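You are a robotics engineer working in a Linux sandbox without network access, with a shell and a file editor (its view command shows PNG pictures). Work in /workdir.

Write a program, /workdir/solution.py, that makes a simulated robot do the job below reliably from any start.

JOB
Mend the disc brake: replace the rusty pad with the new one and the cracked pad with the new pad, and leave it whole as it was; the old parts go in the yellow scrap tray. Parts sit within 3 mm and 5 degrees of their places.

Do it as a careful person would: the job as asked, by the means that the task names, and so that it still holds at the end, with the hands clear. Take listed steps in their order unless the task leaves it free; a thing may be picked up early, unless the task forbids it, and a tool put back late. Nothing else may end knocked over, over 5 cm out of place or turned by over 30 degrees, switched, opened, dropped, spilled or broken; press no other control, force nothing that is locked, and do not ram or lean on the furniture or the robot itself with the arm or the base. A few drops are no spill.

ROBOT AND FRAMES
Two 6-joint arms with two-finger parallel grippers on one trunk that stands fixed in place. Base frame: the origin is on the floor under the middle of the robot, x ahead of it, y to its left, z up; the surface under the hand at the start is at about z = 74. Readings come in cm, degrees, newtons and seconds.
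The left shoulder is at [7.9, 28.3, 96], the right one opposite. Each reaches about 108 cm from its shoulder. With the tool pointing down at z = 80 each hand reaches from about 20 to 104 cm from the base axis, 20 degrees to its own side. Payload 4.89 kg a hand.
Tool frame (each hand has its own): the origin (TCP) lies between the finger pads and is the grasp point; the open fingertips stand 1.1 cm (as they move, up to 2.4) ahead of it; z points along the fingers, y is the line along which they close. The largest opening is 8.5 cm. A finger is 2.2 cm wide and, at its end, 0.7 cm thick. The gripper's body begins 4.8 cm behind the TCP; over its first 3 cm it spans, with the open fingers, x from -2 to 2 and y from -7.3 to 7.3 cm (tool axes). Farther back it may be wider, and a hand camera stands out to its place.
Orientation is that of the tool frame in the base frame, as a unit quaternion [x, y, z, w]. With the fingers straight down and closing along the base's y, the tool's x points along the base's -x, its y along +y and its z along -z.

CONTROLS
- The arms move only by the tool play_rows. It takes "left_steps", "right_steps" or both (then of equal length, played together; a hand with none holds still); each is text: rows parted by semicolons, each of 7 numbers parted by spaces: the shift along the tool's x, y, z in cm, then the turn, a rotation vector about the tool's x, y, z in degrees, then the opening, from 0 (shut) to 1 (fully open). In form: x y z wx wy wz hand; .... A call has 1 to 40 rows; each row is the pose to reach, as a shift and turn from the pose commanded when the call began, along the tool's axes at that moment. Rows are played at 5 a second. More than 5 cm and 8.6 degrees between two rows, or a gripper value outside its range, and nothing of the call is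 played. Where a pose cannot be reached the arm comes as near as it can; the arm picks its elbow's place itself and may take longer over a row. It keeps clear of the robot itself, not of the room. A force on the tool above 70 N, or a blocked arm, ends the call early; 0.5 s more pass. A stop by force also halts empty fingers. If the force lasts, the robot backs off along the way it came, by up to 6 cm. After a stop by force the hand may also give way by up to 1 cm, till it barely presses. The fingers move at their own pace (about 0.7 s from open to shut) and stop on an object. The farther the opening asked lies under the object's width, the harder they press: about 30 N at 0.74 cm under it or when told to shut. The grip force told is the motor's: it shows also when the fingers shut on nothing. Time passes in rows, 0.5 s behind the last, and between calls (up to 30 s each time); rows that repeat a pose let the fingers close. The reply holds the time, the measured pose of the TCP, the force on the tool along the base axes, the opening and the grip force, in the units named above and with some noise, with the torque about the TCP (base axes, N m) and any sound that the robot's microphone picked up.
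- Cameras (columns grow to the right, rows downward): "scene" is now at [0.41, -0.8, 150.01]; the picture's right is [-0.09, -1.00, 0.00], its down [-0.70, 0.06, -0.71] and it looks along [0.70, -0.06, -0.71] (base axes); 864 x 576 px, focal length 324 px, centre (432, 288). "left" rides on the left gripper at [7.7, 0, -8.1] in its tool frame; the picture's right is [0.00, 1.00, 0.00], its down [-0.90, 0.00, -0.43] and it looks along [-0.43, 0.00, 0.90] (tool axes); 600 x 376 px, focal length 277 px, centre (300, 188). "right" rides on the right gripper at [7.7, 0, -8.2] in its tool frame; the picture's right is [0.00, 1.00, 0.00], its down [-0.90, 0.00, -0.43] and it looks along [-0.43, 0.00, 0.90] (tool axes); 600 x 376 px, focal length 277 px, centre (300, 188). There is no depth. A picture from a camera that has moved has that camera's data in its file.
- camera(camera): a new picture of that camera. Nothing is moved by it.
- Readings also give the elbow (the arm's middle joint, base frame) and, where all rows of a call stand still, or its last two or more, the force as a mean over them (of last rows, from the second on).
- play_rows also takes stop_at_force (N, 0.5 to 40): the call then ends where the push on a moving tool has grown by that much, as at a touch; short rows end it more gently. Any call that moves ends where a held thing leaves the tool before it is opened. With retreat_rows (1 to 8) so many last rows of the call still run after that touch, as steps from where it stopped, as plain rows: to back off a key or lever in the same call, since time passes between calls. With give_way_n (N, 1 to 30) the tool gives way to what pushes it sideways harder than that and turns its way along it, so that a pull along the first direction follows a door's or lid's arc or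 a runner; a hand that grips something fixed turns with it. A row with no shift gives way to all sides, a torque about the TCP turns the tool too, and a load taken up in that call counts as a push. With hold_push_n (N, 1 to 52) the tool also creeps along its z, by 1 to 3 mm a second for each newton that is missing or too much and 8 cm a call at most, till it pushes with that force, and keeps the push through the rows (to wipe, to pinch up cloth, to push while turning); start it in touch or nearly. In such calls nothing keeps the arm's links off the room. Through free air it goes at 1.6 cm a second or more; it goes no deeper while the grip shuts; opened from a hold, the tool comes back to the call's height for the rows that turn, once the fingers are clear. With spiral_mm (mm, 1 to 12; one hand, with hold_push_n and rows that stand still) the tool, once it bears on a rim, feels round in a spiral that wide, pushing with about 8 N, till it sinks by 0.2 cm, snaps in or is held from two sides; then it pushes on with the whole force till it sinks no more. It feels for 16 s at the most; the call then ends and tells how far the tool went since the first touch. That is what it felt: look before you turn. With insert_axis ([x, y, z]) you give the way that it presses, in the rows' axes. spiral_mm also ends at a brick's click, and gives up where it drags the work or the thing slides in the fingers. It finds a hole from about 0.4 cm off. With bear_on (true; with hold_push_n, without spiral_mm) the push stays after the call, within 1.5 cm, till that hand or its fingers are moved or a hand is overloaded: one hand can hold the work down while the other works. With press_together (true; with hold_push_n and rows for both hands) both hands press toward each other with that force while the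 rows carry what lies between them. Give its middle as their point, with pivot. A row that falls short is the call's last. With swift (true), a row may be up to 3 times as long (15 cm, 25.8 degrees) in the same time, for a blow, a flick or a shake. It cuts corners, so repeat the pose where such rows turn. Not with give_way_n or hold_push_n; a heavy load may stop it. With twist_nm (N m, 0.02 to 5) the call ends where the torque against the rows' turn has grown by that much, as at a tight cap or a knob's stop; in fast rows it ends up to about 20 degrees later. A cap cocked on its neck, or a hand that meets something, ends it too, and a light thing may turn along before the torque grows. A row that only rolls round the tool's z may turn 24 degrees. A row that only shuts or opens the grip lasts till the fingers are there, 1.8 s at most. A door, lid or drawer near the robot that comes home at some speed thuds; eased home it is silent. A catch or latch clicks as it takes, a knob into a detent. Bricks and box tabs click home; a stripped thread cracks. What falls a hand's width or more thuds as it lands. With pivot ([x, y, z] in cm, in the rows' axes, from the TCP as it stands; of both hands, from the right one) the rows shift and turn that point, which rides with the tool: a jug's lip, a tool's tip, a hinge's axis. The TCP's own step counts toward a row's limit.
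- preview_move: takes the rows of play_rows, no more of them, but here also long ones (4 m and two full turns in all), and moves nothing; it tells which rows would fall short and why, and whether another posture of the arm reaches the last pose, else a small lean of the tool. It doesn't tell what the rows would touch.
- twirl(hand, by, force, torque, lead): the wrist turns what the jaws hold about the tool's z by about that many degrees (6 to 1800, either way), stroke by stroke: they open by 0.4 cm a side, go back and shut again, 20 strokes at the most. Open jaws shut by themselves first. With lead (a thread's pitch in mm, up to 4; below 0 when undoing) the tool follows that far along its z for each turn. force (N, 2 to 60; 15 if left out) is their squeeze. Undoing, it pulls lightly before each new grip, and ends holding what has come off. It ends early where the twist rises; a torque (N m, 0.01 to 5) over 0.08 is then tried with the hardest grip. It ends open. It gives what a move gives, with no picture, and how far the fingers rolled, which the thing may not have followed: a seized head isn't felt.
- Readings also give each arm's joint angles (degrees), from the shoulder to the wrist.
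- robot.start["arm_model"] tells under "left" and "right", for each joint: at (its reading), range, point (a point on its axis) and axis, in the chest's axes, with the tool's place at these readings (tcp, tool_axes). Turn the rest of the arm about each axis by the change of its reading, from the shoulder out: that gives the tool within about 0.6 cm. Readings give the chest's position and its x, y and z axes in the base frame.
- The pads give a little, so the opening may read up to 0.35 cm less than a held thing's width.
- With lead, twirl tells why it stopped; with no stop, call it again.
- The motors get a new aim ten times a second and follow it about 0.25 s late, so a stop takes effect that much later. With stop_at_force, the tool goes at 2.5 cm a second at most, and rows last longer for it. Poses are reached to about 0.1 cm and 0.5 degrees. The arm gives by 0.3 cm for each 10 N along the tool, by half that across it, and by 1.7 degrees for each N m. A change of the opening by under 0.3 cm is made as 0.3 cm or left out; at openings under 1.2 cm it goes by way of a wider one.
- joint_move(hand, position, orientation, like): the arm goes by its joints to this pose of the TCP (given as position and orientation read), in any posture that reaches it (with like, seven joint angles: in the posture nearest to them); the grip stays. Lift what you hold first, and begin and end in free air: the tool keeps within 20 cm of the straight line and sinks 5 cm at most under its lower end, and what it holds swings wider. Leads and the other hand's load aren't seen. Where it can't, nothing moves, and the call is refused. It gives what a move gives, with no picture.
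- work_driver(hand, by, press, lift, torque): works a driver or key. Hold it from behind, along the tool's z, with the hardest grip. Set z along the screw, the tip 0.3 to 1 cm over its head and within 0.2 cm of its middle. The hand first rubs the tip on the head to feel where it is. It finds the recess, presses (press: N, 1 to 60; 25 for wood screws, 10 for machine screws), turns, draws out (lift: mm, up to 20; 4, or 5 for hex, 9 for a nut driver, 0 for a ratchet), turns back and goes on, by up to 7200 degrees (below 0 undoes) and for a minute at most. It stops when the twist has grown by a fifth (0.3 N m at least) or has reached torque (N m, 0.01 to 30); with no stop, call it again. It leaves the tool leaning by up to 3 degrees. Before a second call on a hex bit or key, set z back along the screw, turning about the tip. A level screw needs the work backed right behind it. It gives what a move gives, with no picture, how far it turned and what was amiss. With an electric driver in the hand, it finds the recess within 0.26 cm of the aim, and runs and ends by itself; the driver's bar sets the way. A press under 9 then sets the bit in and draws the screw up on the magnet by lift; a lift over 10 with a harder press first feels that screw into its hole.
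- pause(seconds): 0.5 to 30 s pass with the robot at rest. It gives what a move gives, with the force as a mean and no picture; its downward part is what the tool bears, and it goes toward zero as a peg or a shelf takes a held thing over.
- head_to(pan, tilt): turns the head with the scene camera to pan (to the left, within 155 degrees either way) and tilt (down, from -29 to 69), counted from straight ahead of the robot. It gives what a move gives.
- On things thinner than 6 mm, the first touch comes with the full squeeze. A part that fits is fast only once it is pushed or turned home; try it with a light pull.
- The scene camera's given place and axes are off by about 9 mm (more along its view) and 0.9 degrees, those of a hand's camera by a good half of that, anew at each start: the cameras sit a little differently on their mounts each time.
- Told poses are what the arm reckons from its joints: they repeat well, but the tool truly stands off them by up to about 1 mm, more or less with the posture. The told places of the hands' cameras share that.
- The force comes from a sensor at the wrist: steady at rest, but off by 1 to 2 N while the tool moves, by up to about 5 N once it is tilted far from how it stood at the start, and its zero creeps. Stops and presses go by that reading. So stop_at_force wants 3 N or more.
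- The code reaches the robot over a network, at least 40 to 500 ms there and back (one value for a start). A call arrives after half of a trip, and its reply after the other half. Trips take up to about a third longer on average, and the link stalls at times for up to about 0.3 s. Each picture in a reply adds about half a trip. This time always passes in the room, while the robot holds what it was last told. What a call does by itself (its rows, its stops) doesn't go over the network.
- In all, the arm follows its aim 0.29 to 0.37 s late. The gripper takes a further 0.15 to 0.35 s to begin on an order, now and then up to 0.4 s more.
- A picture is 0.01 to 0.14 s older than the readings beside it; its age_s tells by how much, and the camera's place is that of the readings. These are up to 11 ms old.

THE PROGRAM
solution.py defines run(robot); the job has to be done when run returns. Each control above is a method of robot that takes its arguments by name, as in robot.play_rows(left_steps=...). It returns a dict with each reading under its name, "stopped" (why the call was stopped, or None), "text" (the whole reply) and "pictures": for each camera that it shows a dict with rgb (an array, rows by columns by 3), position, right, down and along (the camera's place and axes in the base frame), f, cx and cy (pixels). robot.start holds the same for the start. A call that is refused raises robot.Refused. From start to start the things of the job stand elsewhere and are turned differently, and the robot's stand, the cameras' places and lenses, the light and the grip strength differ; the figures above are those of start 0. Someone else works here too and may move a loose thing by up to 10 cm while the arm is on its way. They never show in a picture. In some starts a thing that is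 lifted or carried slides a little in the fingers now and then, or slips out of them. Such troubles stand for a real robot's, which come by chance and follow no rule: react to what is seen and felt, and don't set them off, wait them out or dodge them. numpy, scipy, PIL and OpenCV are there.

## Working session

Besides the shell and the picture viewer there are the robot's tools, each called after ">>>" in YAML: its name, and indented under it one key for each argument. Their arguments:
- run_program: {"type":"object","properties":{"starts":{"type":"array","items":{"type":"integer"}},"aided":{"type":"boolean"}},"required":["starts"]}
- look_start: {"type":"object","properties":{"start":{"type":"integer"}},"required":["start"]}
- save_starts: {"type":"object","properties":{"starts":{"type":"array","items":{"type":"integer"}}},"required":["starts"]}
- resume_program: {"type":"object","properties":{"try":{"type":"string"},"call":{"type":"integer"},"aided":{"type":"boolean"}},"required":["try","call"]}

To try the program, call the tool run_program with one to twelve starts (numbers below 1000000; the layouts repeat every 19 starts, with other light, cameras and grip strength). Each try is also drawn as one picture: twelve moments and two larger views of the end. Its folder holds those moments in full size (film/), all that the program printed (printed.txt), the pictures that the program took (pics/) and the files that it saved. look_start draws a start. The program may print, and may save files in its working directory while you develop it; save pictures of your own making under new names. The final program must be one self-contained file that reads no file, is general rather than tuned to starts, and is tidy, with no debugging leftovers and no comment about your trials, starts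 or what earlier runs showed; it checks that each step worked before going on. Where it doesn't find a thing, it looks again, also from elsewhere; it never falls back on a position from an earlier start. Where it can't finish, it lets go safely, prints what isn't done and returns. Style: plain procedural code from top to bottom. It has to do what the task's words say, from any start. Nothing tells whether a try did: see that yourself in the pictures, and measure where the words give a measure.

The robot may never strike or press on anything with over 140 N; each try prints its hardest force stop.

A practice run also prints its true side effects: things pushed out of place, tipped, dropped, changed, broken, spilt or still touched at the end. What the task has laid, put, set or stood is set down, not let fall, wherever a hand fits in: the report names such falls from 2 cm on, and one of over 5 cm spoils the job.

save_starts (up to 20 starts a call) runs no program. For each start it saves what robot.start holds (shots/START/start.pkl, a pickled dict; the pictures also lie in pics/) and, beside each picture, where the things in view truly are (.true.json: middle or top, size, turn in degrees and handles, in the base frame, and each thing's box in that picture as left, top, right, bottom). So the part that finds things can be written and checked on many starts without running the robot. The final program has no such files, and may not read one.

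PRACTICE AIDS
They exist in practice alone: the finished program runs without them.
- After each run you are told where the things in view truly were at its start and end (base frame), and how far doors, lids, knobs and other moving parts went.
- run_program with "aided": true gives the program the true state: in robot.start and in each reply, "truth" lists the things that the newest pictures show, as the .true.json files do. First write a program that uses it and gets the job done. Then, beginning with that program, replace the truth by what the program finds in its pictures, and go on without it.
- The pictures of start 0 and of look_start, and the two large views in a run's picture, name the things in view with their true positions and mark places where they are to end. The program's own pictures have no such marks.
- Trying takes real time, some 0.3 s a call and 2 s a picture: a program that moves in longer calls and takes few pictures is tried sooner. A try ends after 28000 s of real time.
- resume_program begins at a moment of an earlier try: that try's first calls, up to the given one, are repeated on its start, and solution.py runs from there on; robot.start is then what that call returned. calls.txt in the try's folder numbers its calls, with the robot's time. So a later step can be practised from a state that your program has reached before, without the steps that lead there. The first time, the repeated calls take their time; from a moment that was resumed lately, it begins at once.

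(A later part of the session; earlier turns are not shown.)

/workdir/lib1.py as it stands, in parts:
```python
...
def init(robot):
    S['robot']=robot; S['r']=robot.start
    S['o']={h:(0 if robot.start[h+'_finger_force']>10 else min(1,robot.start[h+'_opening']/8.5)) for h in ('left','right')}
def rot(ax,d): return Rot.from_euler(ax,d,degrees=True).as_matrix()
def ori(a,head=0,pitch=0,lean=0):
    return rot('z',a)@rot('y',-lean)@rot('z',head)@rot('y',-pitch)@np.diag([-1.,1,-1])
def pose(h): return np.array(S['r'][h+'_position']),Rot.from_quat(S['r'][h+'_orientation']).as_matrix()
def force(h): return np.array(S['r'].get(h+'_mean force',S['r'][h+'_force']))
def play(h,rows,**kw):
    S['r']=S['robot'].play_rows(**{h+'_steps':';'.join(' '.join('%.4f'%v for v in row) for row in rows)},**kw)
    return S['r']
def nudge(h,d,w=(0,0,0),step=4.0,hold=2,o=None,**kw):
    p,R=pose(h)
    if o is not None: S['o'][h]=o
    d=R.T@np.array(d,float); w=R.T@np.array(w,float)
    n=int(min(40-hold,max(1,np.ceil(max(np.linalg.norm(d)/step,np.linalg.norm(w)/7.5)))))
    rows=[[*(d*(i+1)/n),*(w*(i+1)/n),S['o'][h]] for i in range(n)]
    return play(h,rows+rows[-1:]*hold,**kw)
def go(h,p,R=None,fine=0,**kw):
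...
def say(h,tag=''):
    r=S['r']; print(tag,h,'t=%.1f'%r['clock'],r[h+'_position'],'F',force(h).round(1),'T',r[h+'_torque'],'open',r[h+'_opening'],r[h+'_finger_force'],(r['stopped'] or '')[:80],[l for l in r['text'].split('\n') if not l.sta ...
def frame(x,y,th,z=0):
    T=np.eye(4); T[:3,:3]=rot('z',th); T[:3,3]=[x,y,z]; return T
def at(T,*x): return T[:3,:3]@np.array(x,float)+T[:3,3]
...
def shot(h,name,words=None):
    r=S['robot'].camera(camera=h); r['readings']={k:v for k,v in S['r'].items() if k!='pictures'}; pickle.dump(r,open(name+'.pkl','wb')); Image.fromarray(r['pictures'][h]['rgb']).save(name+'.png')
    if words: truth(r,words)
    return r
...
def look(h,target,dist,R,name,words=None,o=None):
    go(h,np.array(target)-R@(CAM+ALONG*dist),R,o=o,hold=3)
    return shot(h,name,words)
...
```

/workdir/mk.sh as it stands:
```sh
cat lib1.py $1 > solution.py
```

>>> run_program:
  starts: [2,5,7,8,9,11,15,16]
  aided: true

```text
start 2: the program ran to its end; ended at 106 s after 44 calls; force stops 0; side effects: bp rig is still touched; bp pin a is still touched; picture: runs/009_start2/film.png
truly, at the start (base frame, cm): red brake caliper middle [83.8, 13.0, 78.6], turned 69.0 degrees; new pad middle [86.5, 30.4, 78.9], turned 90.0 degrees; new pad middle [86.5, 24.6, 78.9], turned -90.0 degrees; pad spring middle [83.8, 13.0, 83.4], turned -111.0 degrees; pad pin middle [81.7, 13.0, 82.4], turned -111.0 degrees; pad pin middle [85.4, 11.5, 82.4], turned -111.0 degrees; rusty pad middle [84.3, 14.3, 81.1], turned 69.0 degrees; cracked pad middle [83.3, 11.7, 81.1], turned -111.0 degrees; yellow scrap tray top [89.5, -20.6, 74.4], turned -59.0 degrees; yellow scrap tray middle [89.5, -20.6, 75.5], turned -59.0 degrees; dowel pin middle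 [74.0, -42.0, 75.9], turned -90.0 degrees; relief plunger middle [79.0, -42.0, 75.6], turned -90.0 degrees; dowel pin middle [74.0, -46.0, 75.9], turned -90.0 degrees; relief spring middle [79.0, -46.0, 75.8], turned -90.0 degrees
truly, at the end (base frame, cm): red brake caliper middle [83.8, 12.9, 78.6], turned 40.0 degrees; new pad middle [86.5, 30.4, 78.9], turned 90.0 degrees; new pad middle [86.5, 24.6, 78.9], turned -90.0 degrees; pad spring middle [83.8, 12.9, 83.4], turned -111.0 degrees; pad pin middle [81.2, 11.7, 82.4], turned -35.0 degrees; pad pin middle [85.4, 11.5, 82.4], turned -109.0 degrees; rusty pad middle [84.4, 14.2, 81.1], turned 69.0 degrees; cracked pad middle [83.3, 11.6, 81.1], turned -111.0 degrees; yellow scrap tray middle [89.5, -20.6, 75.5], turned -59.0 degrees; brake leaflet middle [116.7, 14.5, 87.3], turned -86.0 degrees
press left t=62.8 [79.85, 15.52, 85.71] F [-9.9  2.1 32.8] T [-0.15, 0.32, -0.06] open 0.0 25.1  []
grip right t=77.6 [79.38, 8.64, 83.82] F [-0.4 -0.5  1.2] T [-0.05, -0.22, -0.17] open 1.21 31.8  []
      pad pin [81.7, 13.0, 82.4] 53.0 90; pad pin [85.4, 11.5, 82.4] -110.0 90
[[-0.5, 2.3, 1.0], [1.4, 6.8, 0.7], [1.6, 9.6, 0.8], [1.6, 14.7, 0.8], [2.0, 16.2, 0.4], [1.4, 15.6, 0.2], [0.7, 16.9, 0.2], [0.4, 16.9, 0.4], [0.9, 16.9, 0.4], [-0.4, 17.0, 0.6], [0.5, 16.7, 0.6], [0.0, 17.4, 0.6], [0.4, 16.7, 0.5], [-0.6, 16.4, 0.4]]
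moved [ 0.11 -1.37  0.06] Fv [17.0, 16.7, 17.4, 16.7, 16.4]
      pad pin [81.2, 11.7, 82.4] -35.0 89; pad pin [85.4, 11.5, 82.4] -109.0 90

start 5: the program ran to its end; ended at 106 s after 44 calls; force stops 0; side effects: bp rig is still touched; bp pin a is still touched; picture: runs/009_start5/film.png
truly, at the start (base frame, cm): red brake caliper middle [83.4, -0.9, 78.6], turned 112.0 degrees; new pad middle [81.5, 20.4, 78.9], turned 90.0 degrees; new pad middle [81.5, 14.6, 78.9], turned -90.0 degrees; pad spring middle [83.4, -0.9, 83.4], turned -68.0 degrees; pad pin middle [81.8, -2.4, 82.4], turned -68.0 degrees; rusty pad middle [82.9, 0.4, 81.1], turned 112.0 degrees; cracked pad middle [83.9, -2.2, 81.1], turned -68.0 degrees; yellow scrap tray top [73.0, -28.1, 74.4], turned -89.0 degrees; yellow scrap tray middle [73.0, -28.1, 75.5], turned -89.0 degrees; dowel pin middle [69.0, -52.0, 75.9], turned -90.0 degrees; relief plunger middle [74.0, -52.0, 75.6], turned -90.0 degrees
truly, at the end (base frame, cm): red brake caliper middle [83.4, -0.9, 78.6], turned 91.0 degrees; new pad middle [81.5, 20.4, 78.9], turned 90.0 degrees; new pad middle [81.5, 14.6, 78.9], turned -90.0 degrees; pad spring middle [83.4, -0.9, 83.4], turned -68.0 degrees; pad pin middle [82.4, -3.6, 82.4], turned 19.0 degrees; pad pin middle [85.6, -0.9, 82.4], turned -64.0 degrees; rusty pad middle [82.9, 0.4, 81.1], turned 112.0 degrees; cracked pad middle [84.0, -2.2, 81.1], turned -68.0 degrees; yellow scrap tray top [73.0, -28.1, 74.4], turned -89.0 degrees; brake leaflet middle [107.5, -1.7, 87.3], turned -91.0 degrees; yellow scrap tray middle [73.0, -28.1, 75.5], turned -89.0 degrees
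press left t=62.7 [78.73, -1.66, 85.64] F [-4.4  2.6 31.7] T [0.25, 0.37, -0.01] open 0.0 19.3  []
grip right t=77.2 [83.18, -7.0, 83.86] F [ 0.2 -2.7  0.6] T [0.37, -0.02, -0.03] open 1.19 37.0  []
      pad pin [81.9, -2.4, 82.4] -177.0 90; pad pin [85.6, -0.9, 82.4] -65.0 90
[[0.7, -0.9, 0.8], [0.3, 3.5, 1.0], [0.9, 5.9, 1.2], [-0.4, 8.8, 0.3], [0.5, 10.2, 0.3], [-1.3, 10.1, 0.9], [0.3, 10.7, 0.2], [-1.0, 10.5, 0.1], [0.7, 11.3, 0.0], [1.3, 11.7, 0.1], [-0.9, 10.7, 0.2], [0.6, 11.6, 0.1], [-0.8, 10.7, 0.0], [0.7, 11.5, -0.2]]
moved [-0.02 -1.34  0.01] Fv [11.7, 10.7, 11.6, 10.7, 11.5]
      pad pin [82.4, -3.6, 82.4] 20.0 90; pad pin [85.6, -0.9, 82.4] -64.0 90

start 7: the program ran to its end; ended at 89 s after 44 calls; force stops 0; side effects: bp rig is still touched; bp pin a is still touched; picture: runs/009_start7/film.png
truly, at the start (base frame, cm): red brake caliper middle [85.5, 15.6, 78.6], turned 83.0 degrees; new pad middle [81.5, 35.4, 78.9], turned 90.0 degrees; new pad middle [81.5, 29.6, 78.9], turned -90.0 degrees; pad spring middle [85.5, 15.6, 83.4], turned -97.0 degrees; pad pin middle [83.5, 15.0, 82.4], turned -97.0 degrees; rusty pad middle [85.7, 17.0, 81.1], turned 83.0 degrees; cracked pad middle [85.4, 14.2, 81.1], turned -97.0 degrees; yellow scrap tray top [84.6, -10.0, 74.4], turned -71.0 degrees; dowel pin middle [69.0, -37.0, 75.9], turned -90.0 degrees; yellow scrap tray middle [84.6, -10.0, 75.5], turned -71.0 degrees; relief plunger middle [74.0, -37.0, 75.6], turned -90.0 degrees; dowel pin middle [69.0, -41.0, 75.9], turned -90.0 degrees; relief spring middle [74.0, -41.0, 75.8], turned -90.0 degrees
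truly, at the end (base frame, cm): red brake caliper middle [85.6, 15.6, 78.6], turned 52.0 degrees; new pad middle [81.5, 35.4, 78.9], turned 90.0 degrees; new pad middle [81.5, 29.6, 78.9], turned -90.0 degrees; pad spring middle [85.6, 15.6, 83.4], turned -97.0 degrees; pad pin middle [83.3, 13.7, 82.4], turned -34.0 degrees; pad pin middle [87.5, 14.5, 82.4], turned -95.0 degrees; rusty pad middle [85.8, 16.9, 81.1], turned 83.0 degrees; cracked pad middle [85.4, 14.2, 81.1], turned -97.0 degrees; yellow scrap tray middle [84.6, -10.0, 75.5], turned -71.0 degrees; brake leaflet middle [111.7, 18.1, 87.3], turned -99.0 degrees
press left t=53.4 [81.05, 17.16, 85.7] F [-9.6 -0.6 32.8] T [0.16, -0.15, 0.16] open 0.0 23.2  []
grip right t=66.2 [82.37, 10.32, 83.78] F [ 1.9 -0.2  1.8] T [-0.12, 0.19, 0.05] open 1.2 29.9  []
      pad pin [83.5, 15.0, 82.4] 159.0 90; pad pin [87.5, 14.6, 82.4] -95.0 90
[[3.8, 3.6, 1.6], [4.1, 8.0, 1.6], [3.8, 10.6, 1.8], [3.8, 12.7, 1.9], [0.7, 13.1, 1.2], [1.3, 13.0, 0.6], [0.2, 12.9, 0.8], [0.9, 13.3, 0.5], [0.1, 13.0, 0.7], [1.3, 13.3, 1.2], [0.1, 12.7, 1.5], [1.4, 12.4, 1.3], [0.3, 12.9, 0.9], [0.4, 13.8, -0.5]]
moved [ 0.07 -1.35  0.07] Fv [13.3, 12.7, 12.4, 12.9, 13.8]
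      pad pin [83.3, 13.7, 82.4] -34.0 89; pad pin [87.5, 14.5, 82.4] -95.0 90

start 8: the program ran to its end; ended at 95 s after 44 calls; force stops 0; side effects: bp rig is still touched; bp pin a is still touched; picture: runs/009_start8/film.png
truly, at the start (base frame, cm): red brake caliper middle [83.5, -9.6, 78.6], turned 53.0 degrees; new pad middle [81.5, 15.4, 78.9], turned 90.0 degrees; new pad middle [81.5, 9.6, 78.9], turned -90.0 degrees; pad spring middle [83.5, -9.6, 83.4], turned -127.0 degrees; pad pin middle [81.4, -9.0, 82.4], turned -127.0 degrees; pad pin middle [84.6, -11.5, 82.4], turned -127.0 degrees; rusty pad middle [84.3, -8.5, 81.1], turned 53.0 degrees; cracked pad middle [82.7, -10.7, 81.1], turned -127.0 degrees; yellow scrap tray top [85.2, -35.4, 74.4], turned -99.0 degrees; dowel pin middle [69.0, -57.0, 75.9], turned -90.0 degrees; dowel pin middle [69.0, -61.0, 75.9], turned -90.0 degrees; relief plunger middle [74.0, -57.0, 75.6], turned -90.0 degrees; relief spring middle [74.0, -61.0, 75.8], turned -90.0 degrees; idler spindle middle [69.0, -65.5, 76.2], turned -90.0 degrees; drive gear middle [74.0, -65.5, 78.2], turned -90.0 degrees; yellow scrap tray middle [85.2, -35.4, 75.5], turned -99.0 degrees
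truly, at the end (base frame, cm): red brake caliper middle [83.5, -9.7, 78.6], turned -80.0 degrees; new pad middle [81.5, 15.4, 78.9], turned 90.0 degrees; new pad middle [81.5, 9.6, 78.9], turned -90.0 degrees; pad spring middle [83.5, -9.7, 83.4], turned -127.0 degrees; pad pin middle [80.5, -10.4, 82.4], turned -109.0 degrees; pad pin middle [84.6, -11.5, 82.4], turned -125.0 degrees; rusty pad middle [84.4, -8.6, 81.1], turned 53.0 degrees; cracked pad middle [82.7, -10.8, 81.1], turned -127.0 degrees; yellow scrap tray middle [85.2, -35.4, 75.5], turned -99.0 degrees; brake leaflet middle [110.8, -2.5, 87.3], turned -91.0 degrees
SHORT left [-0.42  0.63  0.05]
press left t=57.9 [80.48, -6.03, 85.68] F [-7.   2.  32.3] T [0.12, 0.24, -0.05] open 0.0 25.9  []
grip right t=70.5 [78.09, -12.6, 83.84] F [-0.9  0.4  0.8] T [-0.04, -0.03, 0.05] open 1.2 34.9  []
      pad pin [81.4, -9.0, 82.4] 149.0 90; pad pin [84.6, -11.5, 82.4] -126.0 90
[[-1.0, 3.2, 0.8], [-1.1, 6.0, 0.8], [0.5, 7.8, 0.8], [0.1, 8.3, 0.5], [0.4, 8.4, 0.6], [0.7, 8.4, 0.4], [0.6, 8.3, 0.6], [0.8, 8.0, 0.4], [-0.4, 8.2, 0.4], [0.6, 8.1, 0.6], [0.5, 8.0, 0.7], [-1.0, 8.2, 0.5], [-0.1, 8.1, 0.5], [0.3, 9.3, -0.4]]
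moved [ 0.01 -1.64  0.06] Fv [8.1, 8.0, 8.2, 8.1, 9.3]
      pad pin [80.5, -10.4, 82.4] -109.0 89; pad pin [84.6, -11.5, 82.4] -125.0 90

start 9: the program ran to its end; ended at 96 s after 44 calls; force stops 0; side effects: bp rig is still touched; bp pin a is still touched; picture: runs/009_start9/film.png
truly, at the start (base frame, cm): red brake caliper middle [85.7, 13.9, 78.6], turned 47.0 degrees; new pad middle [86.5, 35.4, 78.9], turned 90.0 degrees; new pad middle [86.5, 29.6, 78.9], turned -90.0 degrees; pad spring middle [85.7, 13.9, 83.4], turned -133.0 degrees; pad pin middle [83.7, 14.7, 82.4], turned -133.0 degrees; pad pin middle [86.6, 12.0, 82.4], turned -133.0 degrees; rusty pad middle [86.6, 14.9, 81.1], turned 47.0 degrees; cracked pad middle [84.7, 12.9, 81.1], turned -133.0 degrees; yellow scrap tray top [80.3, -16.5, 74.4], turned -76.0 degrees; yellow scrap tray middle [80.3, -16.5, 75.5], turned -76.0 degrees; dowel pin middle [74.0, -37.0, 75.9], turned -90.0 degrees
truly, at the end (base frame, cm): red brake caliper middle [85.7, 13.9, 78.6], turned -10.0 degrees; new pad middle [86.5, 35.4, 78.9], turned 90.0 degrees; new pad middle [86.5, 29.6, 78.9], turned -90.0 degrees; pad spring middle [85.7, 13.9, 83.4], turned -133.0 degrees; pad pin middle [82.8, 13.8, 82.4], turned -40.0 degrees; pad pin middle [86.6, 12.0, 82.4], turned -131.0 degrees; rusty pad middle [86.6, 14.9, 81.1], turned 47.0 degrees; cracked pad middle [84.7, 12.9, 81.1], turned -133.0 degrees; yellow scrap tray middle [80.3, -16.5, 75.5], turned -76.0 degrees; brake leaflet middle [114.0, 17.6, 87.3], turned -96.0 degrees
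SHORT right [-0.17 -0.55 -0.3 ]
press left t=57.9 [83.07, 17.81, 85.74] F [-8.   0.7 32.8] T [0.1, 0.21, 0.01] open 0.0 25.3  []
grip right t=71.4 [79.97, 11.47, 83.83] F [-0.8  0.4 -1.3] T [0.03, -0.21, -0.02] open 1.2 30.7  []
      pad pin [83.7, 14.7, 82.4] 165.0 90; pad pin [86.6, 12.0, 82.4] -132.0 90
[[-0.5, 4.5, -1.3], [-0.0, 9.2, -1.3], [0.1, 13.8, -1.2], [0.8, 14.6, -1.5], [0.1, 15.0, -1.5], [0.8, 14.8, -1.5], [0.2, 15.1, -1.5], [1.0, 14.7, -1.3], [0.2, 14.6, -1.3], [0.3, 14.7, -1.6], [0.4, 14.7, -0.5], [0.2, 15.0, -0.4], [0.7, 15.0, -1.2], [-0.0, 14.7, -0.5]]
moved [-0.01 -1.41 -0.06] Fv [14.7, 14.7, 15.0, 15.0, 14.7]
      pad pin [82.8, 13.8, 82.4] -40.0 90; pad pin [86.6, 12.0, 82.4] -131.0 90

start 11: the program ran to its end; ended at 103 s after 44 calls; force stops 0; side effects: bp rig is still touched; bp pin a is still touched; picture: runs/009_start11/film.png
truly, at the start (base frame, cm): red brake caliper middle [85.0, 5.3, 78.6], turned 105.0 degrees; new pad middle [81.5, 25.4, 78.9], turned 90.0 degrees; new pad middle [81.5, 19.6, 78.9], turned -90.0 degrees; pad spring middle [85.0, 5.3, 83.4], turned -75.0 degrees; pad pin middle [83.3, 4.0, 82.4], turned -75.0 degrees; pad pin middle [87.2, 5.1, 82.4], turned -75.0 degrees; rusty pad middle [84.7, 6.7, 81.1], turned 105.0 degrees; cracked pad middle [85.4, 4.0, 81.1], turned -75.0 degrees; yellow scrap tray top [82.2, -22.4, 74.4], turned -80.0 degrees
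truly, at the end (base frame, cm): red brake caliper middle [85.1, 5.3, 78.6], turned 65.0 degrees; new pad middle [81.5, 25.4, 78.9], turned 90.0 degrees; new pad middle [81.5, 19.6, 78.9], turned -90.0 degrees; pad spring middle [85.1, 5.3, 83.4], turned -75.0 degrees; pad pin middle [83.8, 2.6, 82.4], turned -4.0 degrees; pad pin middle [87.2, 5.1, 82.4], turned -72.0 degrees; rusty pad middle [84.7, 6.6, 81.1], turned 105.0 degrees; cracked pad middle [85.5, 3.9, 81.1], turned -75.0 degrees; yellow scrap tray top [82.2, -22.4, 74.4], turned -80.0 degrees; yellow scrap tray middle [82.2, -22.4, 75.5], turned -80.0 degrees; brake leaflet middle [111.2, -5.5, 87.3], turned -86.0 degrees
press left t=61.0 [80.3, 5.15, 85.7] F [-9.8  2.1 31.4] T [0.13, -0.23, 0.15] open 0.0 29.1  []
grip right t=75.4 [84.09, -0.82, 83.84] F [ 2.4 -0.   0.9] T [-0.04, -0.11, -0.26] open 1.2 36.6  []
      pad pin [83.3, 4.0, 82.4] 152.0 90; pad pin [87.2, 5.1, 82.4] -72.0 90
[[2.1, 2.0, 0.9], [2.8, 4.2, 0.9], [1.6, 6.7, 1.2], [0.6, 7.2, 0.8], [-0.4, 7.1, 0.6], [0.1, 7.5, 0.9], [1.7, 8.0, 1.0], [-0.2, 8.1, 0.6], [-0.9, 7.9, 0.4], [0.3, 8.0, 0.0], [0.1, 8.1, 0.5], [0.2, 8.1, 0.7], [-0.3, 8.0, 0.7], [0.5, 8.1, 0.7]]
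moved [ 0.05 -1.58  0.06] Fv [8.0, 8.1, 8.1, 8.0, 8.1]
      pad pin [83.7, 2.6, 82.4] -4.0 89; pad pin [87.2, 5.1, 82.4] -72.0 90

start 15: the program ran to its end; ended at 94 s after 44 calls; force stops 0; side effects: bp rig is still touched; bp pin a is still touched; picture: runs/009_start15/film.png
truly, at the start (base frame, cm): red brake caliper middle [87.5, 10.9, 78.6], turned 94.0 degrees; new pad middle [86.5, 30.4, 78.9], turned 90.0 degrees; new pad middle [86.5, 24.6, 78.9], turned -90.0 degrees; pad spring middle [87.5, 10.9, 83.4], turned -86.0 degrees; pad pin middle [85.6, 10.0, 82.4], turned -86.0 degrees; rusty pad middle [87.4, 12.3, 81.1], turned 94.0 degrees; cracked pad middle [87.6, 9.5, 81.1], turned -86.0 degrees; yellow scrap tray top [84.2, -21.2, 74.4], turned -84.0 degrees; dowel pin middle [74.0, -42.0, 75.9], turned -90.0 degrees
truly, at the end (base frame, cm): red brake caliper middle [87.6, 10.9, 78.6], turned 69.0 degrees; new pad middle [86.5, 30.4, 78.9], turned 90.0 degrees; new pad middle [86.5, 24.6, 78.9], turned -90.0 degrees; pad spring middle [87.6, 10.9, 83.4], turned -86.0 degrees; pad pin middle [85.7, 8.7, 82.4], turned 18.0 degrees; pad pin middle [89.6, 10.2, 82.4], turned -84.0 degrees; rusty pad middle [87.5, 12.3, 81.1], turned 94.0 degrees; cracked pad middle [87.6, 9.5, 81.1], turned -86.0 degrees; yellow scrap tray top [84.2, -21.2, 74.4], turned -84.0 degrees; yellow scrap tray middle [84.2, -21.2, 75.5], turned -84.0 degrees; brake leaflet middle [113.3, -1.8, 87.3], turned -85.0 degrees
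press left t=55.8 [82.9, 11.61, 85.74] F [-7.1  2.2 32.3] T [-0.05, 0.17, -0.04] open 0.0 31.1  []
grip right t=69.2 [85.41, 5.1, 83.81] F [-0.4 -2.  -1. ] T [0.26, -0.04, 0.04] open 1.2 39.0  []
      pad pin [85.6, 10.0, 82.4] -163.0 90; pad pin [89.6, 10.3, 82.4] -84.0 90
[[0.1, 0.9, -1.1], [1.2, 5.0, -1.1], [1.4, 7.5, -1.1], [1.7, 9.6, -1.1], [-0.0, 11.5, -1.4], [-0.3, 12.1, -1.1], [-0.2, 12.5, -0.4], [0.5, 12.2, -1.3], [-0.1, 12.1, -1.5], [0.5, 12.8, 0.3], [0.3, 12.9, -0.9], [0.1, 12.8, -0.5], [-0.5, 13.1, -0.5], [1.4, 12.6, -0.8]]
moved [-0.02 -1.33 -0.06] Fv [12.8, 12.9, 12.8, 13.1, 12.6]
      pad pin [85.7, 8.7, 82.4] 18.0 90; pad pin [89.6, 10.2, 82.4] -84.0 90

start 16: the program ran to its end; ended at 103 s after 44 calls; force stops 0; side effects: bp rig is still touched; bp pin a is still touched; picture: runs/009_start16/film.png
truly, at the start (base frame, cm): red brake caliper middle [80.6, 19.0, 78.6], turned 82.0 degrees; new pad middle [86.5, 35.4, 78.9], turned 90.0 degrees; new pad middle [86.5, 29.6, 78.9], turned -90.0 degrees; pad spring middle [80.6, 19.0, 83.4], turned -98.0 degrees; pad pin middle [78.5, 18.5, 82.4], turned -98.0 degrees; pad pin middle [82.5, 18.0, 82.4], turned -98.0 degrees; rusty pad middle [80.8, 20.4, 81.1], turned 82.0 degrees; cracked pad middle [80.4, 17.7, 81.1], turned -98.0 degrees; yellow scrap tray top [80.0, -13.8, 74.4], turned -77.0 degrees; yellow scrap tray middle [80.0, -13.8, 75.5], turned -77.0 degrees
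truly, at the end (base frame, cm): red brake caliper middle [80.6, 19.0, 78.6], turned 59.0 degrees; new pad middle [86.5, 35.4, 78.9], turned 90.0 degrees; new pad middle [86.5, 29.6, 78.9], turned -90.0 degrees; pad spring middle [80.6, 19.0, 83.4], turned -98.0 degrees; pad pin middle [78.4, 17.3, 82.4], turned 1.0 degrees; pad pin middle [82.5, 17.9, 82.4], turned -95.0 degrees; rusty pad middle [80.8, 20.4, 81.1], turned 82.0 degrees; cracked pad middle [80.5, 17.6, 81.1], turned -98.0 degrees; yellow scrap tray top [80.0, -13.8, 74.4], turned -77.0 degrees; yellow scrap tray middle [80.0, -13.8, 75.5], turned -77.0 degrees; brake leaflet middle [112.9, 11.8, 87.3], turned -79.0 degrees
press left t=60.7 [76.23, 20.64, 85.78] F [-7.9 -1.4 33.2] T [0.21, 0.06, 0.08] open 0.0 28.8  []
grip right t=75.4 [77.35, 13.74, 83.85] F [ 0.6  0.3 -1.2] T [0.04, -0.19, -0.23] open 1.2 37.7  []
      pad pin [78.5, 18.5, 82.4] 35.0 90; pad pin [82.5, 18.0, 82.4] -96.0 90
[[0.7, 3.2, -1.4], [2.8, 7.0, -1.6], [1.3, 8.3, -0.5], [2.0, 13.6, -1.6], [2.1, 16.0, -0.7], [1.7, 15.8, -0.3], [1.5, 15.9, -0.4], [1.5, 15.7, -0.6], [1.4, 15.7, -0.9], [1.1, 15.8, -1.0], [0.1, 16.2, -1.4], [-1.2, 16.6, -1.3], [0.6, 16.7, -0.7], [0.7, 17.7, 0.9]]
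moved [ 0.04 -1.31 -0.09] Fv [15.8, 16.2, 16.6, 16.7, 17.7]
      pad pin [78.4, 17.3, 82.4] 1.0 91; pad pin [82.5, 17.9, 82.4] -95.0 90
```

```bash
cd /workdir
cat > e6.py <<'E'

def hold(T,a):
    RL=ori(a,-90,20,15)
    tip=at(T,-3.87,1.2,83.3); pl=tip-RL@np.array([1.1,0,2.4])
    go('left',pl+[0,0,8],RL,o=0)
    go('left',pl+[0,0,1])
    nudge('left',[0,0,-2],step=.3,stop_at_force=5,hold=0)
    play('left',[[0]*7]*10,hold_push_n=40,bear_on=True,insert_axis=list(RL.T@[0,0,-1.])); say('left','press')
def run(robot):
    init(robot)
    T,a=frame(79.25,14.05,-6),-6; C=T[:3,:3]
    hold(T,a)
    for k,u in enumerate((-2,2)):
        R=ori(a,90,30,20); z=R[:,2]
        g=at(T,u,-4.75,82.4)-z*1.75
        go('right',g-6*z,R,o=.26,fine=1)
        go('right',g,R,step=1,stop_at_force=6)
        nudge('right',[0,0,0],o=0,hold=5); say('right','grip')
        shot('right','g%d'%k)
        g=pose('right')[0]; Fs=[]
        for i in range(60):
            F=C.T@force('right') if i else np.zeros(3)
            d=-(C.T@(pose('right')[0]-g))[1]
            if d>8.2: break
            nudge('right',C@[F[0]*.014,-.15 if d<.15 else -.5 if d<4.5 else -1,F[2]*.014],hold=3,step=.25)
            Fs.append((round(d,1),(C.T@force('right')).round(1).tolist()))
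        print(Fs)
        shot('right','out%d'%k,['pin'])
        B=frame(71.1,-3.5,0); R=ori(0,90,30,20)
        p=at(B,u,-3.1-.3-1.4,75.75)-R[:,2]*1.75
        nudge('right',[0,0,2])
        go('right',p+[0,0,9],R); go('right',p+[0,0,2],R,fine=1)
        shot('right','over%d'%k,['pin'])
        nudge('right',[0,0,-3],step=.15,stop_at_force=3,hold=0); say('right','touch')
        shot('right','down%d'%k,['pin'])
        nudge('right',[0,0,0],o=.26,hold=5)
        nudge('right',-R[:,2]*6,step=1)
        shot('right','laid%d'%k,['pin'])
        nudge('right',[0,0,8])
    nudge('left',[0,0,8],step=1)
    look('right',[71.1,-4,76],13,ori(0,0,-25),'blocktop',['pin'],o=1)
    look('right',[71.1,-4,76],14,ori(0,0,20),'blockfront',['pin'])
    go('right',np.array([60,-30,100.]),ori(0,60))
    R=ori(a,-90,0)
    go('left',at(T,0,0,83.5+2.4+5),R,o=.33,fine=1)
    shot('left','s0',['spring'])
    go('left',at(T,0,0,83.5+2.35),R,step=1,stop_at_force=5); say('left')
    nudge('left',[0,0,0],o=0,hold=5); say('left','grip')
    shot('left','s1',['spring'])
    nudge('left',[0,0,6],step=.5); say('left','lift')
    shot('left','s2',['spring'])
    go('left',np.array([66,27,90.]),ori(0,-90))
    go('left',np.array([66,27,80.]))
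    shot('left','s3',['spring'])
    look('right',[66,27,78],20,ori(0,60,30),'s3r',['spring'])
    nudge('left',[0,0,-3],step=.15,stop_at_force=3,hold=0); say('left','touch')
    nudge('left',[0,0,0],o=.4,hold=5)
    nudge('left',[0,0,6],step=1)
    shot('left','s4',['spring'])
    go('right',np.array([60,-30,100.]),ori(0,60))
    look('left',[66,27,75],13,ori(0,-90,25),'s5',['spring'],o=1)
    nudge('left',[0,0,12])
    look('left',at(T,0,0,83),14,ori(a,0,-15),'nospring',['pad'])
E
sh mk.sh e6.py
```

```text
(no output)
```

>>> run_program:
  starts: [0]
  aided: true

```text
start 0: the program ran to its end; ended at 200 s after 100 calls; force stops 0; side effects: none; picture: runs/010_start0/film.png
truly, at the start (base frame, cm): red brake caliper middle [79.2, 14.1, 78.6], turned 84.0 degrees; new pad middle [81.5, 30.4, 78.9], turned 90.0 degrees; new pad middle [81.5, 24.6, 78.9], turned -90.0 degrees; pad spring middle [79.2, 14.1, 83.4], turned -96.0 degrees; pad pin middle [77.2, 13.5, 82.4], turned -96.0 degrees; pad pin middle [81.1, 13.1, 82.4], turned -96.0 degrees; rusty pad middle [79.4, 15.4, 81.1], turned 84.0 degrees; cracked pad middle [79.1, 12.7, 81.1], turned -96.0 degrees; yellow scrap tray top [73.6, -23.2, 74.4], turned -83.0 degrees; yellow scrap tray middle [73.6, -23.2, 75.5], turned -83.0 degrees; dowel pin middle [69.0, -42.0, 75.9], turned -90.0 degrees; relief plunger middle [74.0, -42.0, 75.6], turned -90.0 degrees; dowel pin middle [69.0, -46.0, 75.9], turned -90.0 degrees; relief spring middle [74.0, -46.0, 75.8], turned -90.0 degrees; idler spindle middle [69.0, -50.5, 76.2], turned -90.0 degrees; drive gear middle [74.0, -50.5, 78.2], turned -90.0 degrees
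truly, at the end (base frame, cm): red brake caliper middle [79.3, 14.0, 78.6], turned 56.0 degrees; new pad middle [81.5, 30.4, 78.9], turned 90.0 degrees; new pad middle [81.5, 24.6, 78.9], turned -90.0 degrees; pad spring middle [66.1, 27.0, 75.6], turned -90.0 degrees; pad pin middle [68.9, -4.2, 75.9], turned 0.0 degrees; pad pin middle [73.0, -4.3, 75.9], turned 0.0 degrees; rusty pad middle [79.5, 15.4, 81.1], turned 84.0 degrees; cracked pad middle [79.2, 12.6, 81.1], turned -96.0 degrees; yellow scrap tray top [73.6, -23.2, 74.4], turned -83.0 degrees; dowel pin middle [69.0, -42.0, 75.9], turned -90.0 degrees; yellow scrap tray middle [73.6, -23.2, 75.5], turned -83.0 degrees; dowel pin middle [69.0, -46.0, 75.9], turned -90.0 degrees; relief plunger middle [74.0, -42.0, 75.6], turned -90.0 degrees; relief spring middle [74.0, -46.0, 75.8], turned -90.0 degrees; idler spindle middle [69.0, -50.5, 76.2], turned -90.0 degrees; brake leaflet middle [109.5, -5.2, 87.3], turned -88.0 degrees
.0, -4.2, 75.9] 0.0 90; pad pin [81.2, 13.0, 82.4] -94.0 90
      pad pin [68.9, -4.2, 75.9] 0.0 90; pad pin [81.2, 13.0, 82.4] -94.0 90
grip right t=88.0 [80.22, 8.28, 83.84] F [2.6 1.7 2. ] T [-0.02, 0.01, -0.17] open 1.2 29.9  []
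[(np.float64(-0.0), [4.5, 5.4, 1.6]), (np.float64(-0.0), [5.3, 8.2, 1.4]), (np.float64(-0.0), [4.0, 12.0, 1.5]), (np.float64(0.0), [1.8, 11.6, 1.9]), (np.float64(0.2), [1.9, 11.5, 1.0]), (np.float64(0.7), [1.1, 11.3, 1.4]), (np.float64(1.2), [1.0, 11.6, 0.5]), (np.float64(1.7), [0.9, 11.5, 0.3]), (np.float64(2.2), [1.4, 11.2, 0.4]), (np.float64(2.6), [0.7, 6.1, 0.9]), (np.float64(3.4), [-0.1, 4.3, -0.6]), (np.float64(3.9), [-0.9, 1.1, -0.9]), (np.float64(4.6), [0.0, 1.4, 0.1]), (np.float64(5.5), [0.1, 1.0, -0.3]), (np.float64(6.6), [1.0, 1.4, 0.3]), (np.float64(7.5), [0.5, 1.1, 0.1])]
      pad pin [68.9, -4.2, 75.9] 0.0 90; pad pin [80.5, 4.5, 82.4] -10.0 90
      pad pin [68.9, -4.2, 75.9] 0.0 90; pad pin [73.0, -4.3, 77.7] 0.0 90
touch right t=131.0 [72.6, -9.17, 77.34] F [0.7 0.9 1.5] T [-0.06, 0.12, 0.01] open 1.2 30.5 stopped in row 15 (right hand): the force on the tool changed by as much as was  []
      pad pin [68.9, -4.2, 75.9] 0.0 90; pad pin [73.0, -4.3, 75.9] 6.0 90
      pad pin [68.9, -4.2, 75.9] 0.0 90; pad pin [73.0, -4.3, 75.9] 0.0 90
      pad pin [68.9, -4.2, 75.9] 0.0 90; pad pin [73.0, -4.3, 75.9] 0.0 90
      pad pin [68.9, -4.2, 75.9] 0.0 90; pad pin [73.0, -4.3, 75.9] 0.0 90
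      pad spring [79.3, 14.0, 83.4] -96.0 0
 left t=160.7 [79.25, 14.03, 85.87] F [ 0.1 -0.3  0.2] T [0.05, 0.03, -0.03] open 2.79 0.0  []
grip left t=163.2 [79.24, 14.03, 85.87] F [ 0.1 -0.3  0.4] T [0.05, -0.02, -0.03] open 1.41 29.8  []
      pad spring [79.3, 14.0, 83.4] -96.0 0
lift left t=167.3 [79.24, 14.02, 91.81] F [ 0.  -0.4 -0.6] T [0.08, 0.0, -0.04] open 1.41 30.3  []
      pad spring [79.2, 14.0, 89.4] -96.0 0
      pad spring [66.0, 27.0, 77.6] -90.0 0
      pad spring [66.0, 27.0, 77.6] -90.0 0
touch left t=180.9 [66.03, 27.03, 78.08] F [-0.1 -0.1  1. ] T [-0.01, -0.04, 0.02] open 1.41 29.9 stopped in row 17 (left hand): the force on the tool changed by as much as was a []
      pad spring [66.1, 27.0, 75.6] -90.0 0
      pad spring [66.1, 27.0, 75.6] -90.0 0
      new pad [81.5, 30.4, 78.9] 90.0 0; new pad [81.5, 24.6, 78.9] -90.0 0; pad spring [66.1, 27.0, 75.6] -90.0 0; pad pin [68.9, -4.2, 75.9] 0.0 90; pad pin [73.0, -4.3, 75.9] 0.0 90; rusty pad [79.5, 15.4, 81.1] 84.0 0; cracked pad [79.2, 12.6, 81.1] -96.0 0
```

```bash
cd /workdir/runs/010_start0; head -9 printed.txt | cut -c1-420; cat > /workdir/crop.py <<'E'
import sys
from PIL import Image
out=sys.argv[1]; cols=int(sys.argv[2]); sc=float(sys.argv[3]); box=tuple(map(int,sys.argv[4].split(',')))
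ims=[Image.open(f).convert('RGB').crop(box) for f in sys.argv[5:]]
w,h=int(ims[0].width*sc),int(ims[0].height*sc)
W=Image.new('RGB',(w*cols,h*((len(ims)+cols-1)//cols)))
for i,im in enumerate(ims): W.paste(im.resize((w,h),Image.BICUBIC),((i%cols)*w,(i//cols)*h))
W.save(out)
E
python3 ../../crop.py /workdir/v/b.png 4 1.6 150,60,450,376 g1.png out1.png down1.png laid1.png blocktop.png blockfront.png s0.png s2.png s3r.png s4.png s5.png nospring.png
```

```text
press left t=10.4 [74.81, 15.55, 85.7] F [-8.3  1.  32.6] T [0.0, 0.2, 0.0] open 0.0 24.0  []
grip right t=22.8 [76.2, 8.68, 83.76] F [2.  0.9 1. ] T [-0.09, 0.05, -0.17] open 1.2 29.2  []
[(np.float64(-0.0), [4.3, 4.5, 1.0]), (np.float64(0.0), [2.9, 6.5, 0.9]), (np.float64(0.0), [4.0, 11.8, 0.7]), (np.float64(0.0), [4.6, 14.4, 0.7]), (np.float64(0.0), [3.4, 17.8, 0.7]), (np.float64(0.1), [1.0, 17.3, 1.0]), (np.float64(0.2), [0.2, 17.9, 0.7]), (np.float64(0.7), [0.1, 18.2, 0.2]), (np.float64(1.2), [1.5, 18.1, 0.3]), (np.float64(1.8), [0.2, 18.7, -0.2]), (np.float64(2.2), [1.0, 18.4, -0.0]), (np.float64
      pad pin [76.4, 4.8, 82.5] -18.0 89; pad pin [81.2, 13.0, 82.4] -94.0 90
      pad pin [69.0, -4.2, 77.8] -10.0 89; pad pin [81.2, 13.0, 82.4] -94.0 90
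touch right t=70.6 [68.6, -9.21, 77.29] F [0.3 1.4 1.6] T [-0.01, 0.09, 0.0] open 1.2 29.5 stopped in row 16 (right hand): the force on the tool changed by as much as was  []
      pad pin [69.0, -4.2, 75.9] 0.0 90; pad pin [81.2, 13.0, 82.4] -94.0 90
      pad pin [68.9, -4.2, 75.9] 0.0 90; pad pin [81.2, 13.0, 82.4] -94.0 90
grip right t=88.0 [80.22, 8.28, 83.84] F [2.6 1.7 2. ] T [-0.02, 0.01, -0.17] open 1.2 29.9  []
```

View /workdir/v/b.png

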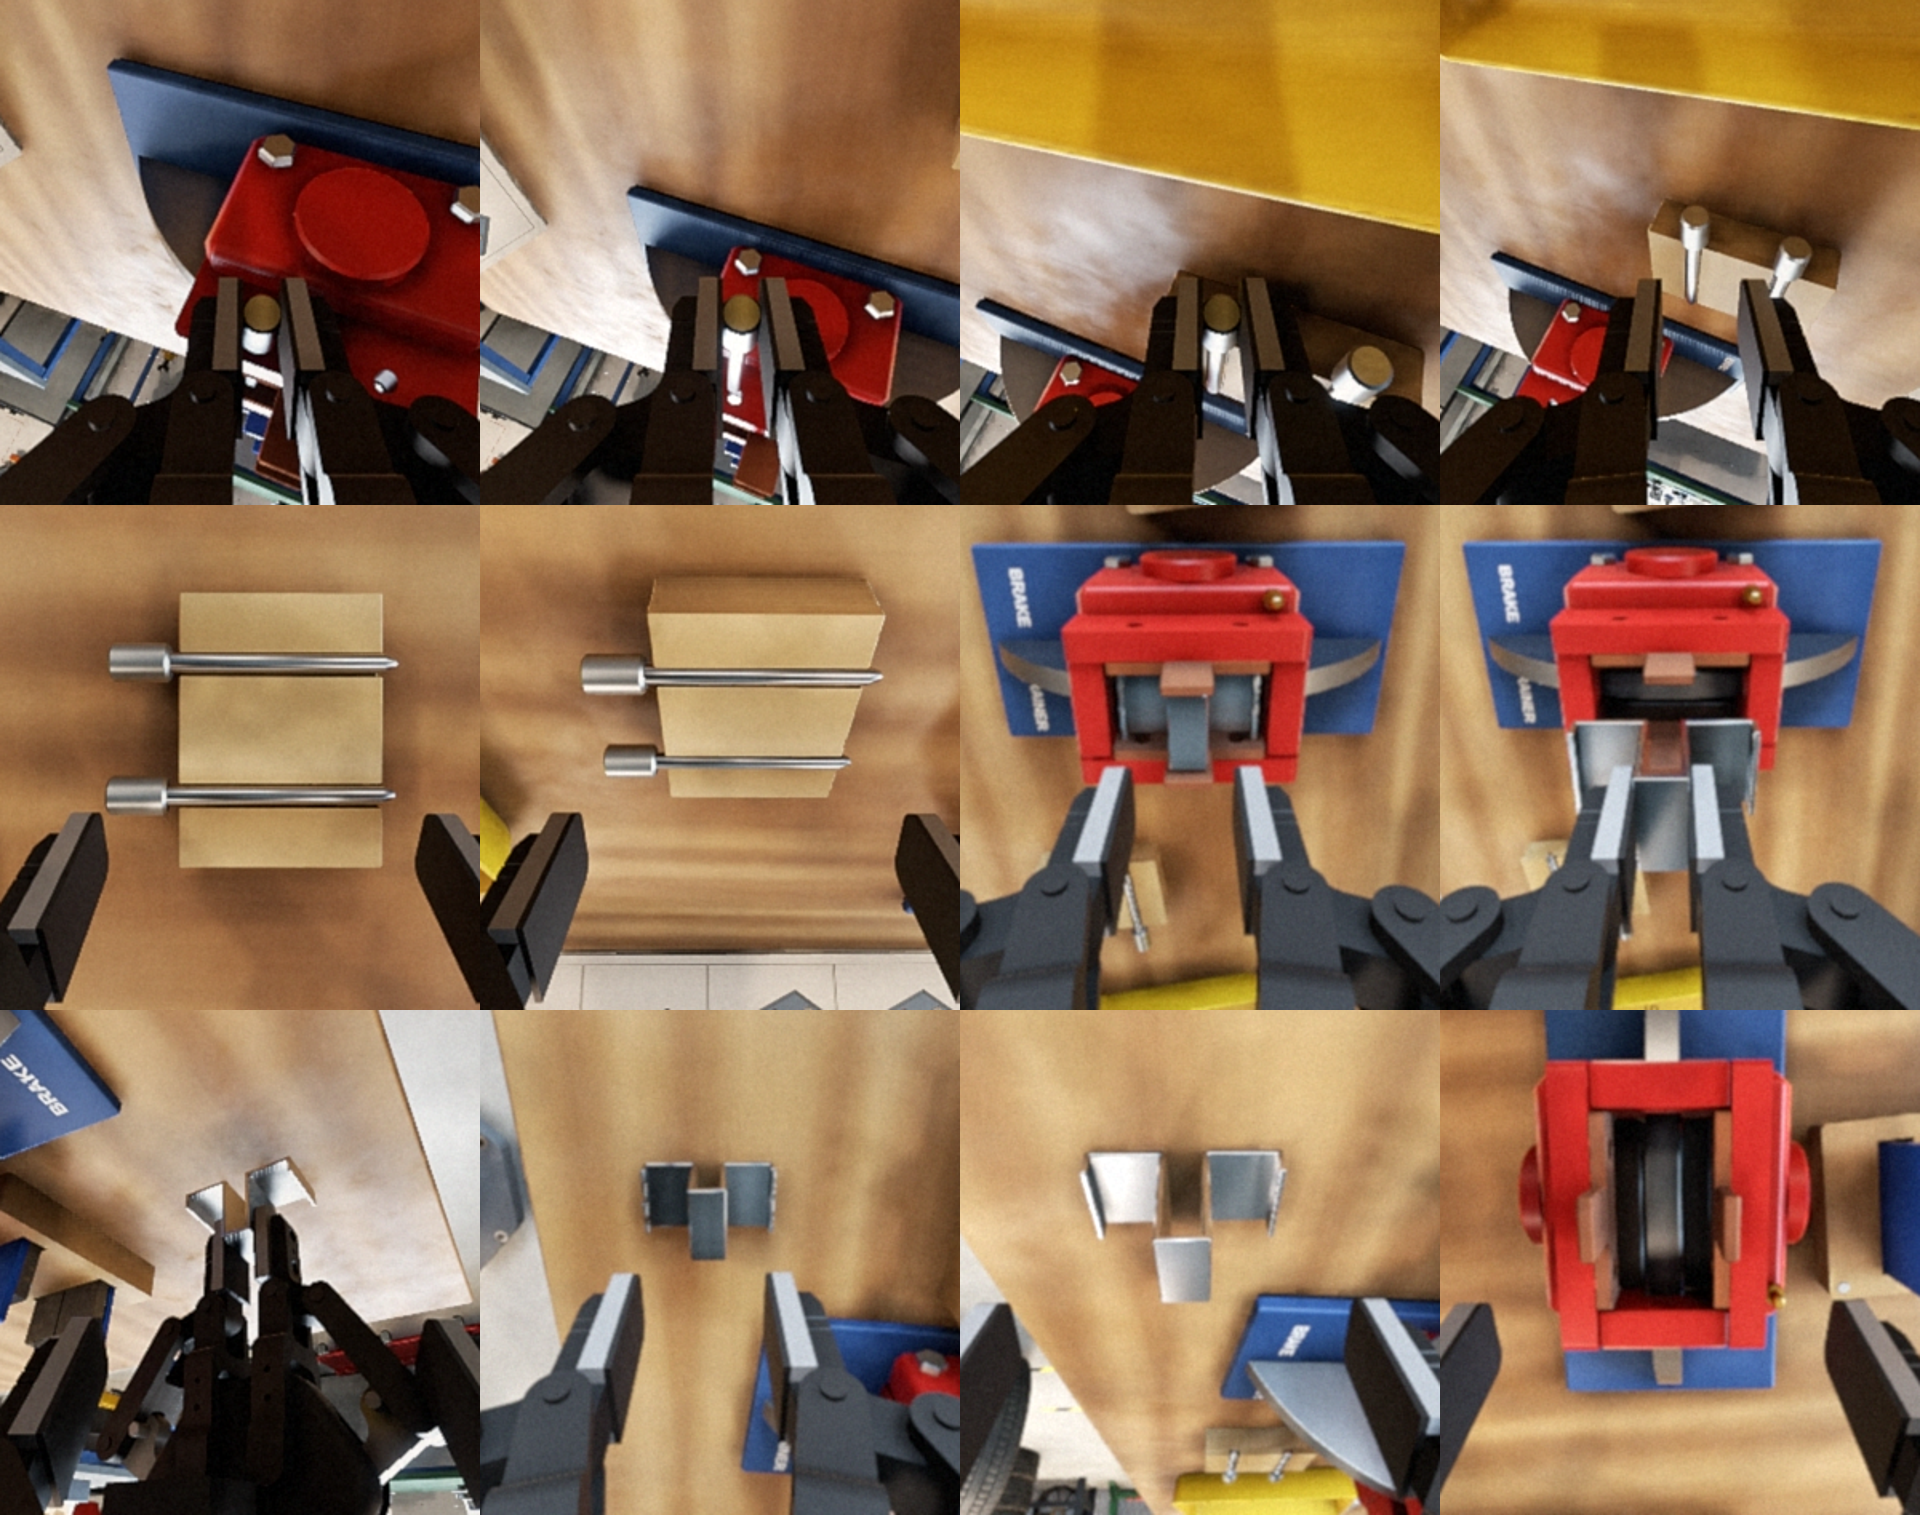

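```bash
cd /workdir
cat > e7.py <<'E'

def padgrip(P,pitch):
    # P: pad frame, origin at the middle of the plate's shoulder line
    R=P[:3,:3]@ori(0,0,pitch); s,c=np.sin(np.radians(pitch)),np.cos(np.radians(pitch))
    ahead=(1.2-.25-1.1*s)/c
    return at(P,0,0,1.2)-R[:,2]*(2.4-ahead),R
def run(robot):
    init(robot)
    T,a=frame(79.3,14.0,-6),-6; C=T[:3,:3]
    Y=frame(73.6,-23.2,7,74.4)
    for h,side,pitch,spot,tip in (('left',1,15,(7.5,2.8),-1),('right',-1,35,(1,-2.8),-1)):
        P=T@frame(0,side*1.83,0,83.3)
        p,R=padgrip(P,pitch)
        go(h,p+[0,0,10],R,o=.22); go(h,p+[0,0,3],R,fine=1)
        shot(h,h+'0')
        go(h,p,R,step=.5,stop_at_force=5); say(h)
        nudge(h,[0,0,0],o=0,hold=5); say(h,'grip')
        shot(h,h+'1')
        for i in range(4):
            nudge(h,[0,0,2.2],step=.5); say(h,'lift')
        shot(h,h+'2',['ed pad','rusty'])
        o='right' if h=='left' else 'left'
        if h=='left':
            look('right',at(T,0,1.8,86),17,ori(a,90,35,20),'face')
            go('right',np.array([55,-45,105.]),ori(0,0))
        G=P[:3,:3].T@R; g=P[:3,:3].T@(p-at(P,0,0,-6.5))
        Rp=Y[:3,:3]@rot('y',-60)@rot('z',-90 if h=='right' else 90)
        b=at(Y,*spot,0)
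        nudge(h,[0,0,4])
        go(h,b+Rp@g+[0,0,14],Rp@G); say(h,'over')
        go(h,b+Rp@g+[0,0,3],Rp@G); say(h,'over')
        nudge(h,[0,0,-4],step=.3,stop_at_force=3,hold=0); say(h,'touch')
        shot(h,h+'3',['ed pad','rusty'])
        shot('scene',h+'3s')
        nudge(h,[0,0,0],o=.2,hold=5); say(h,'open')
        shot(h,h+'4',['ed pad','rusty'])
        nudge(h,-pose(h)[1][:,2]*4,step=.5); say(h,'back')
        shot(h,h+'5',['ed pad','rusty'])
        nudge(h,[0,0,12])
        go(h,np.array([60,25 if h=='left' else -30,105.]),ori(0,0))
    look('left',at(T,0,0,83),14,ori(a,0,-22),'empty',o=1)
    look('left',at(T,0,0,83),14,ori(a,-90,0),'empty2')
    look('right',[73.6,-23.2,75],25,ori(0,0,-10),'tray',['ed pad','rusty'],o=1)
    go('right',np.array([60,-30,105.]),ori(0,0))
E
sh mk.sh e7.py
```

```text
(no output)
```

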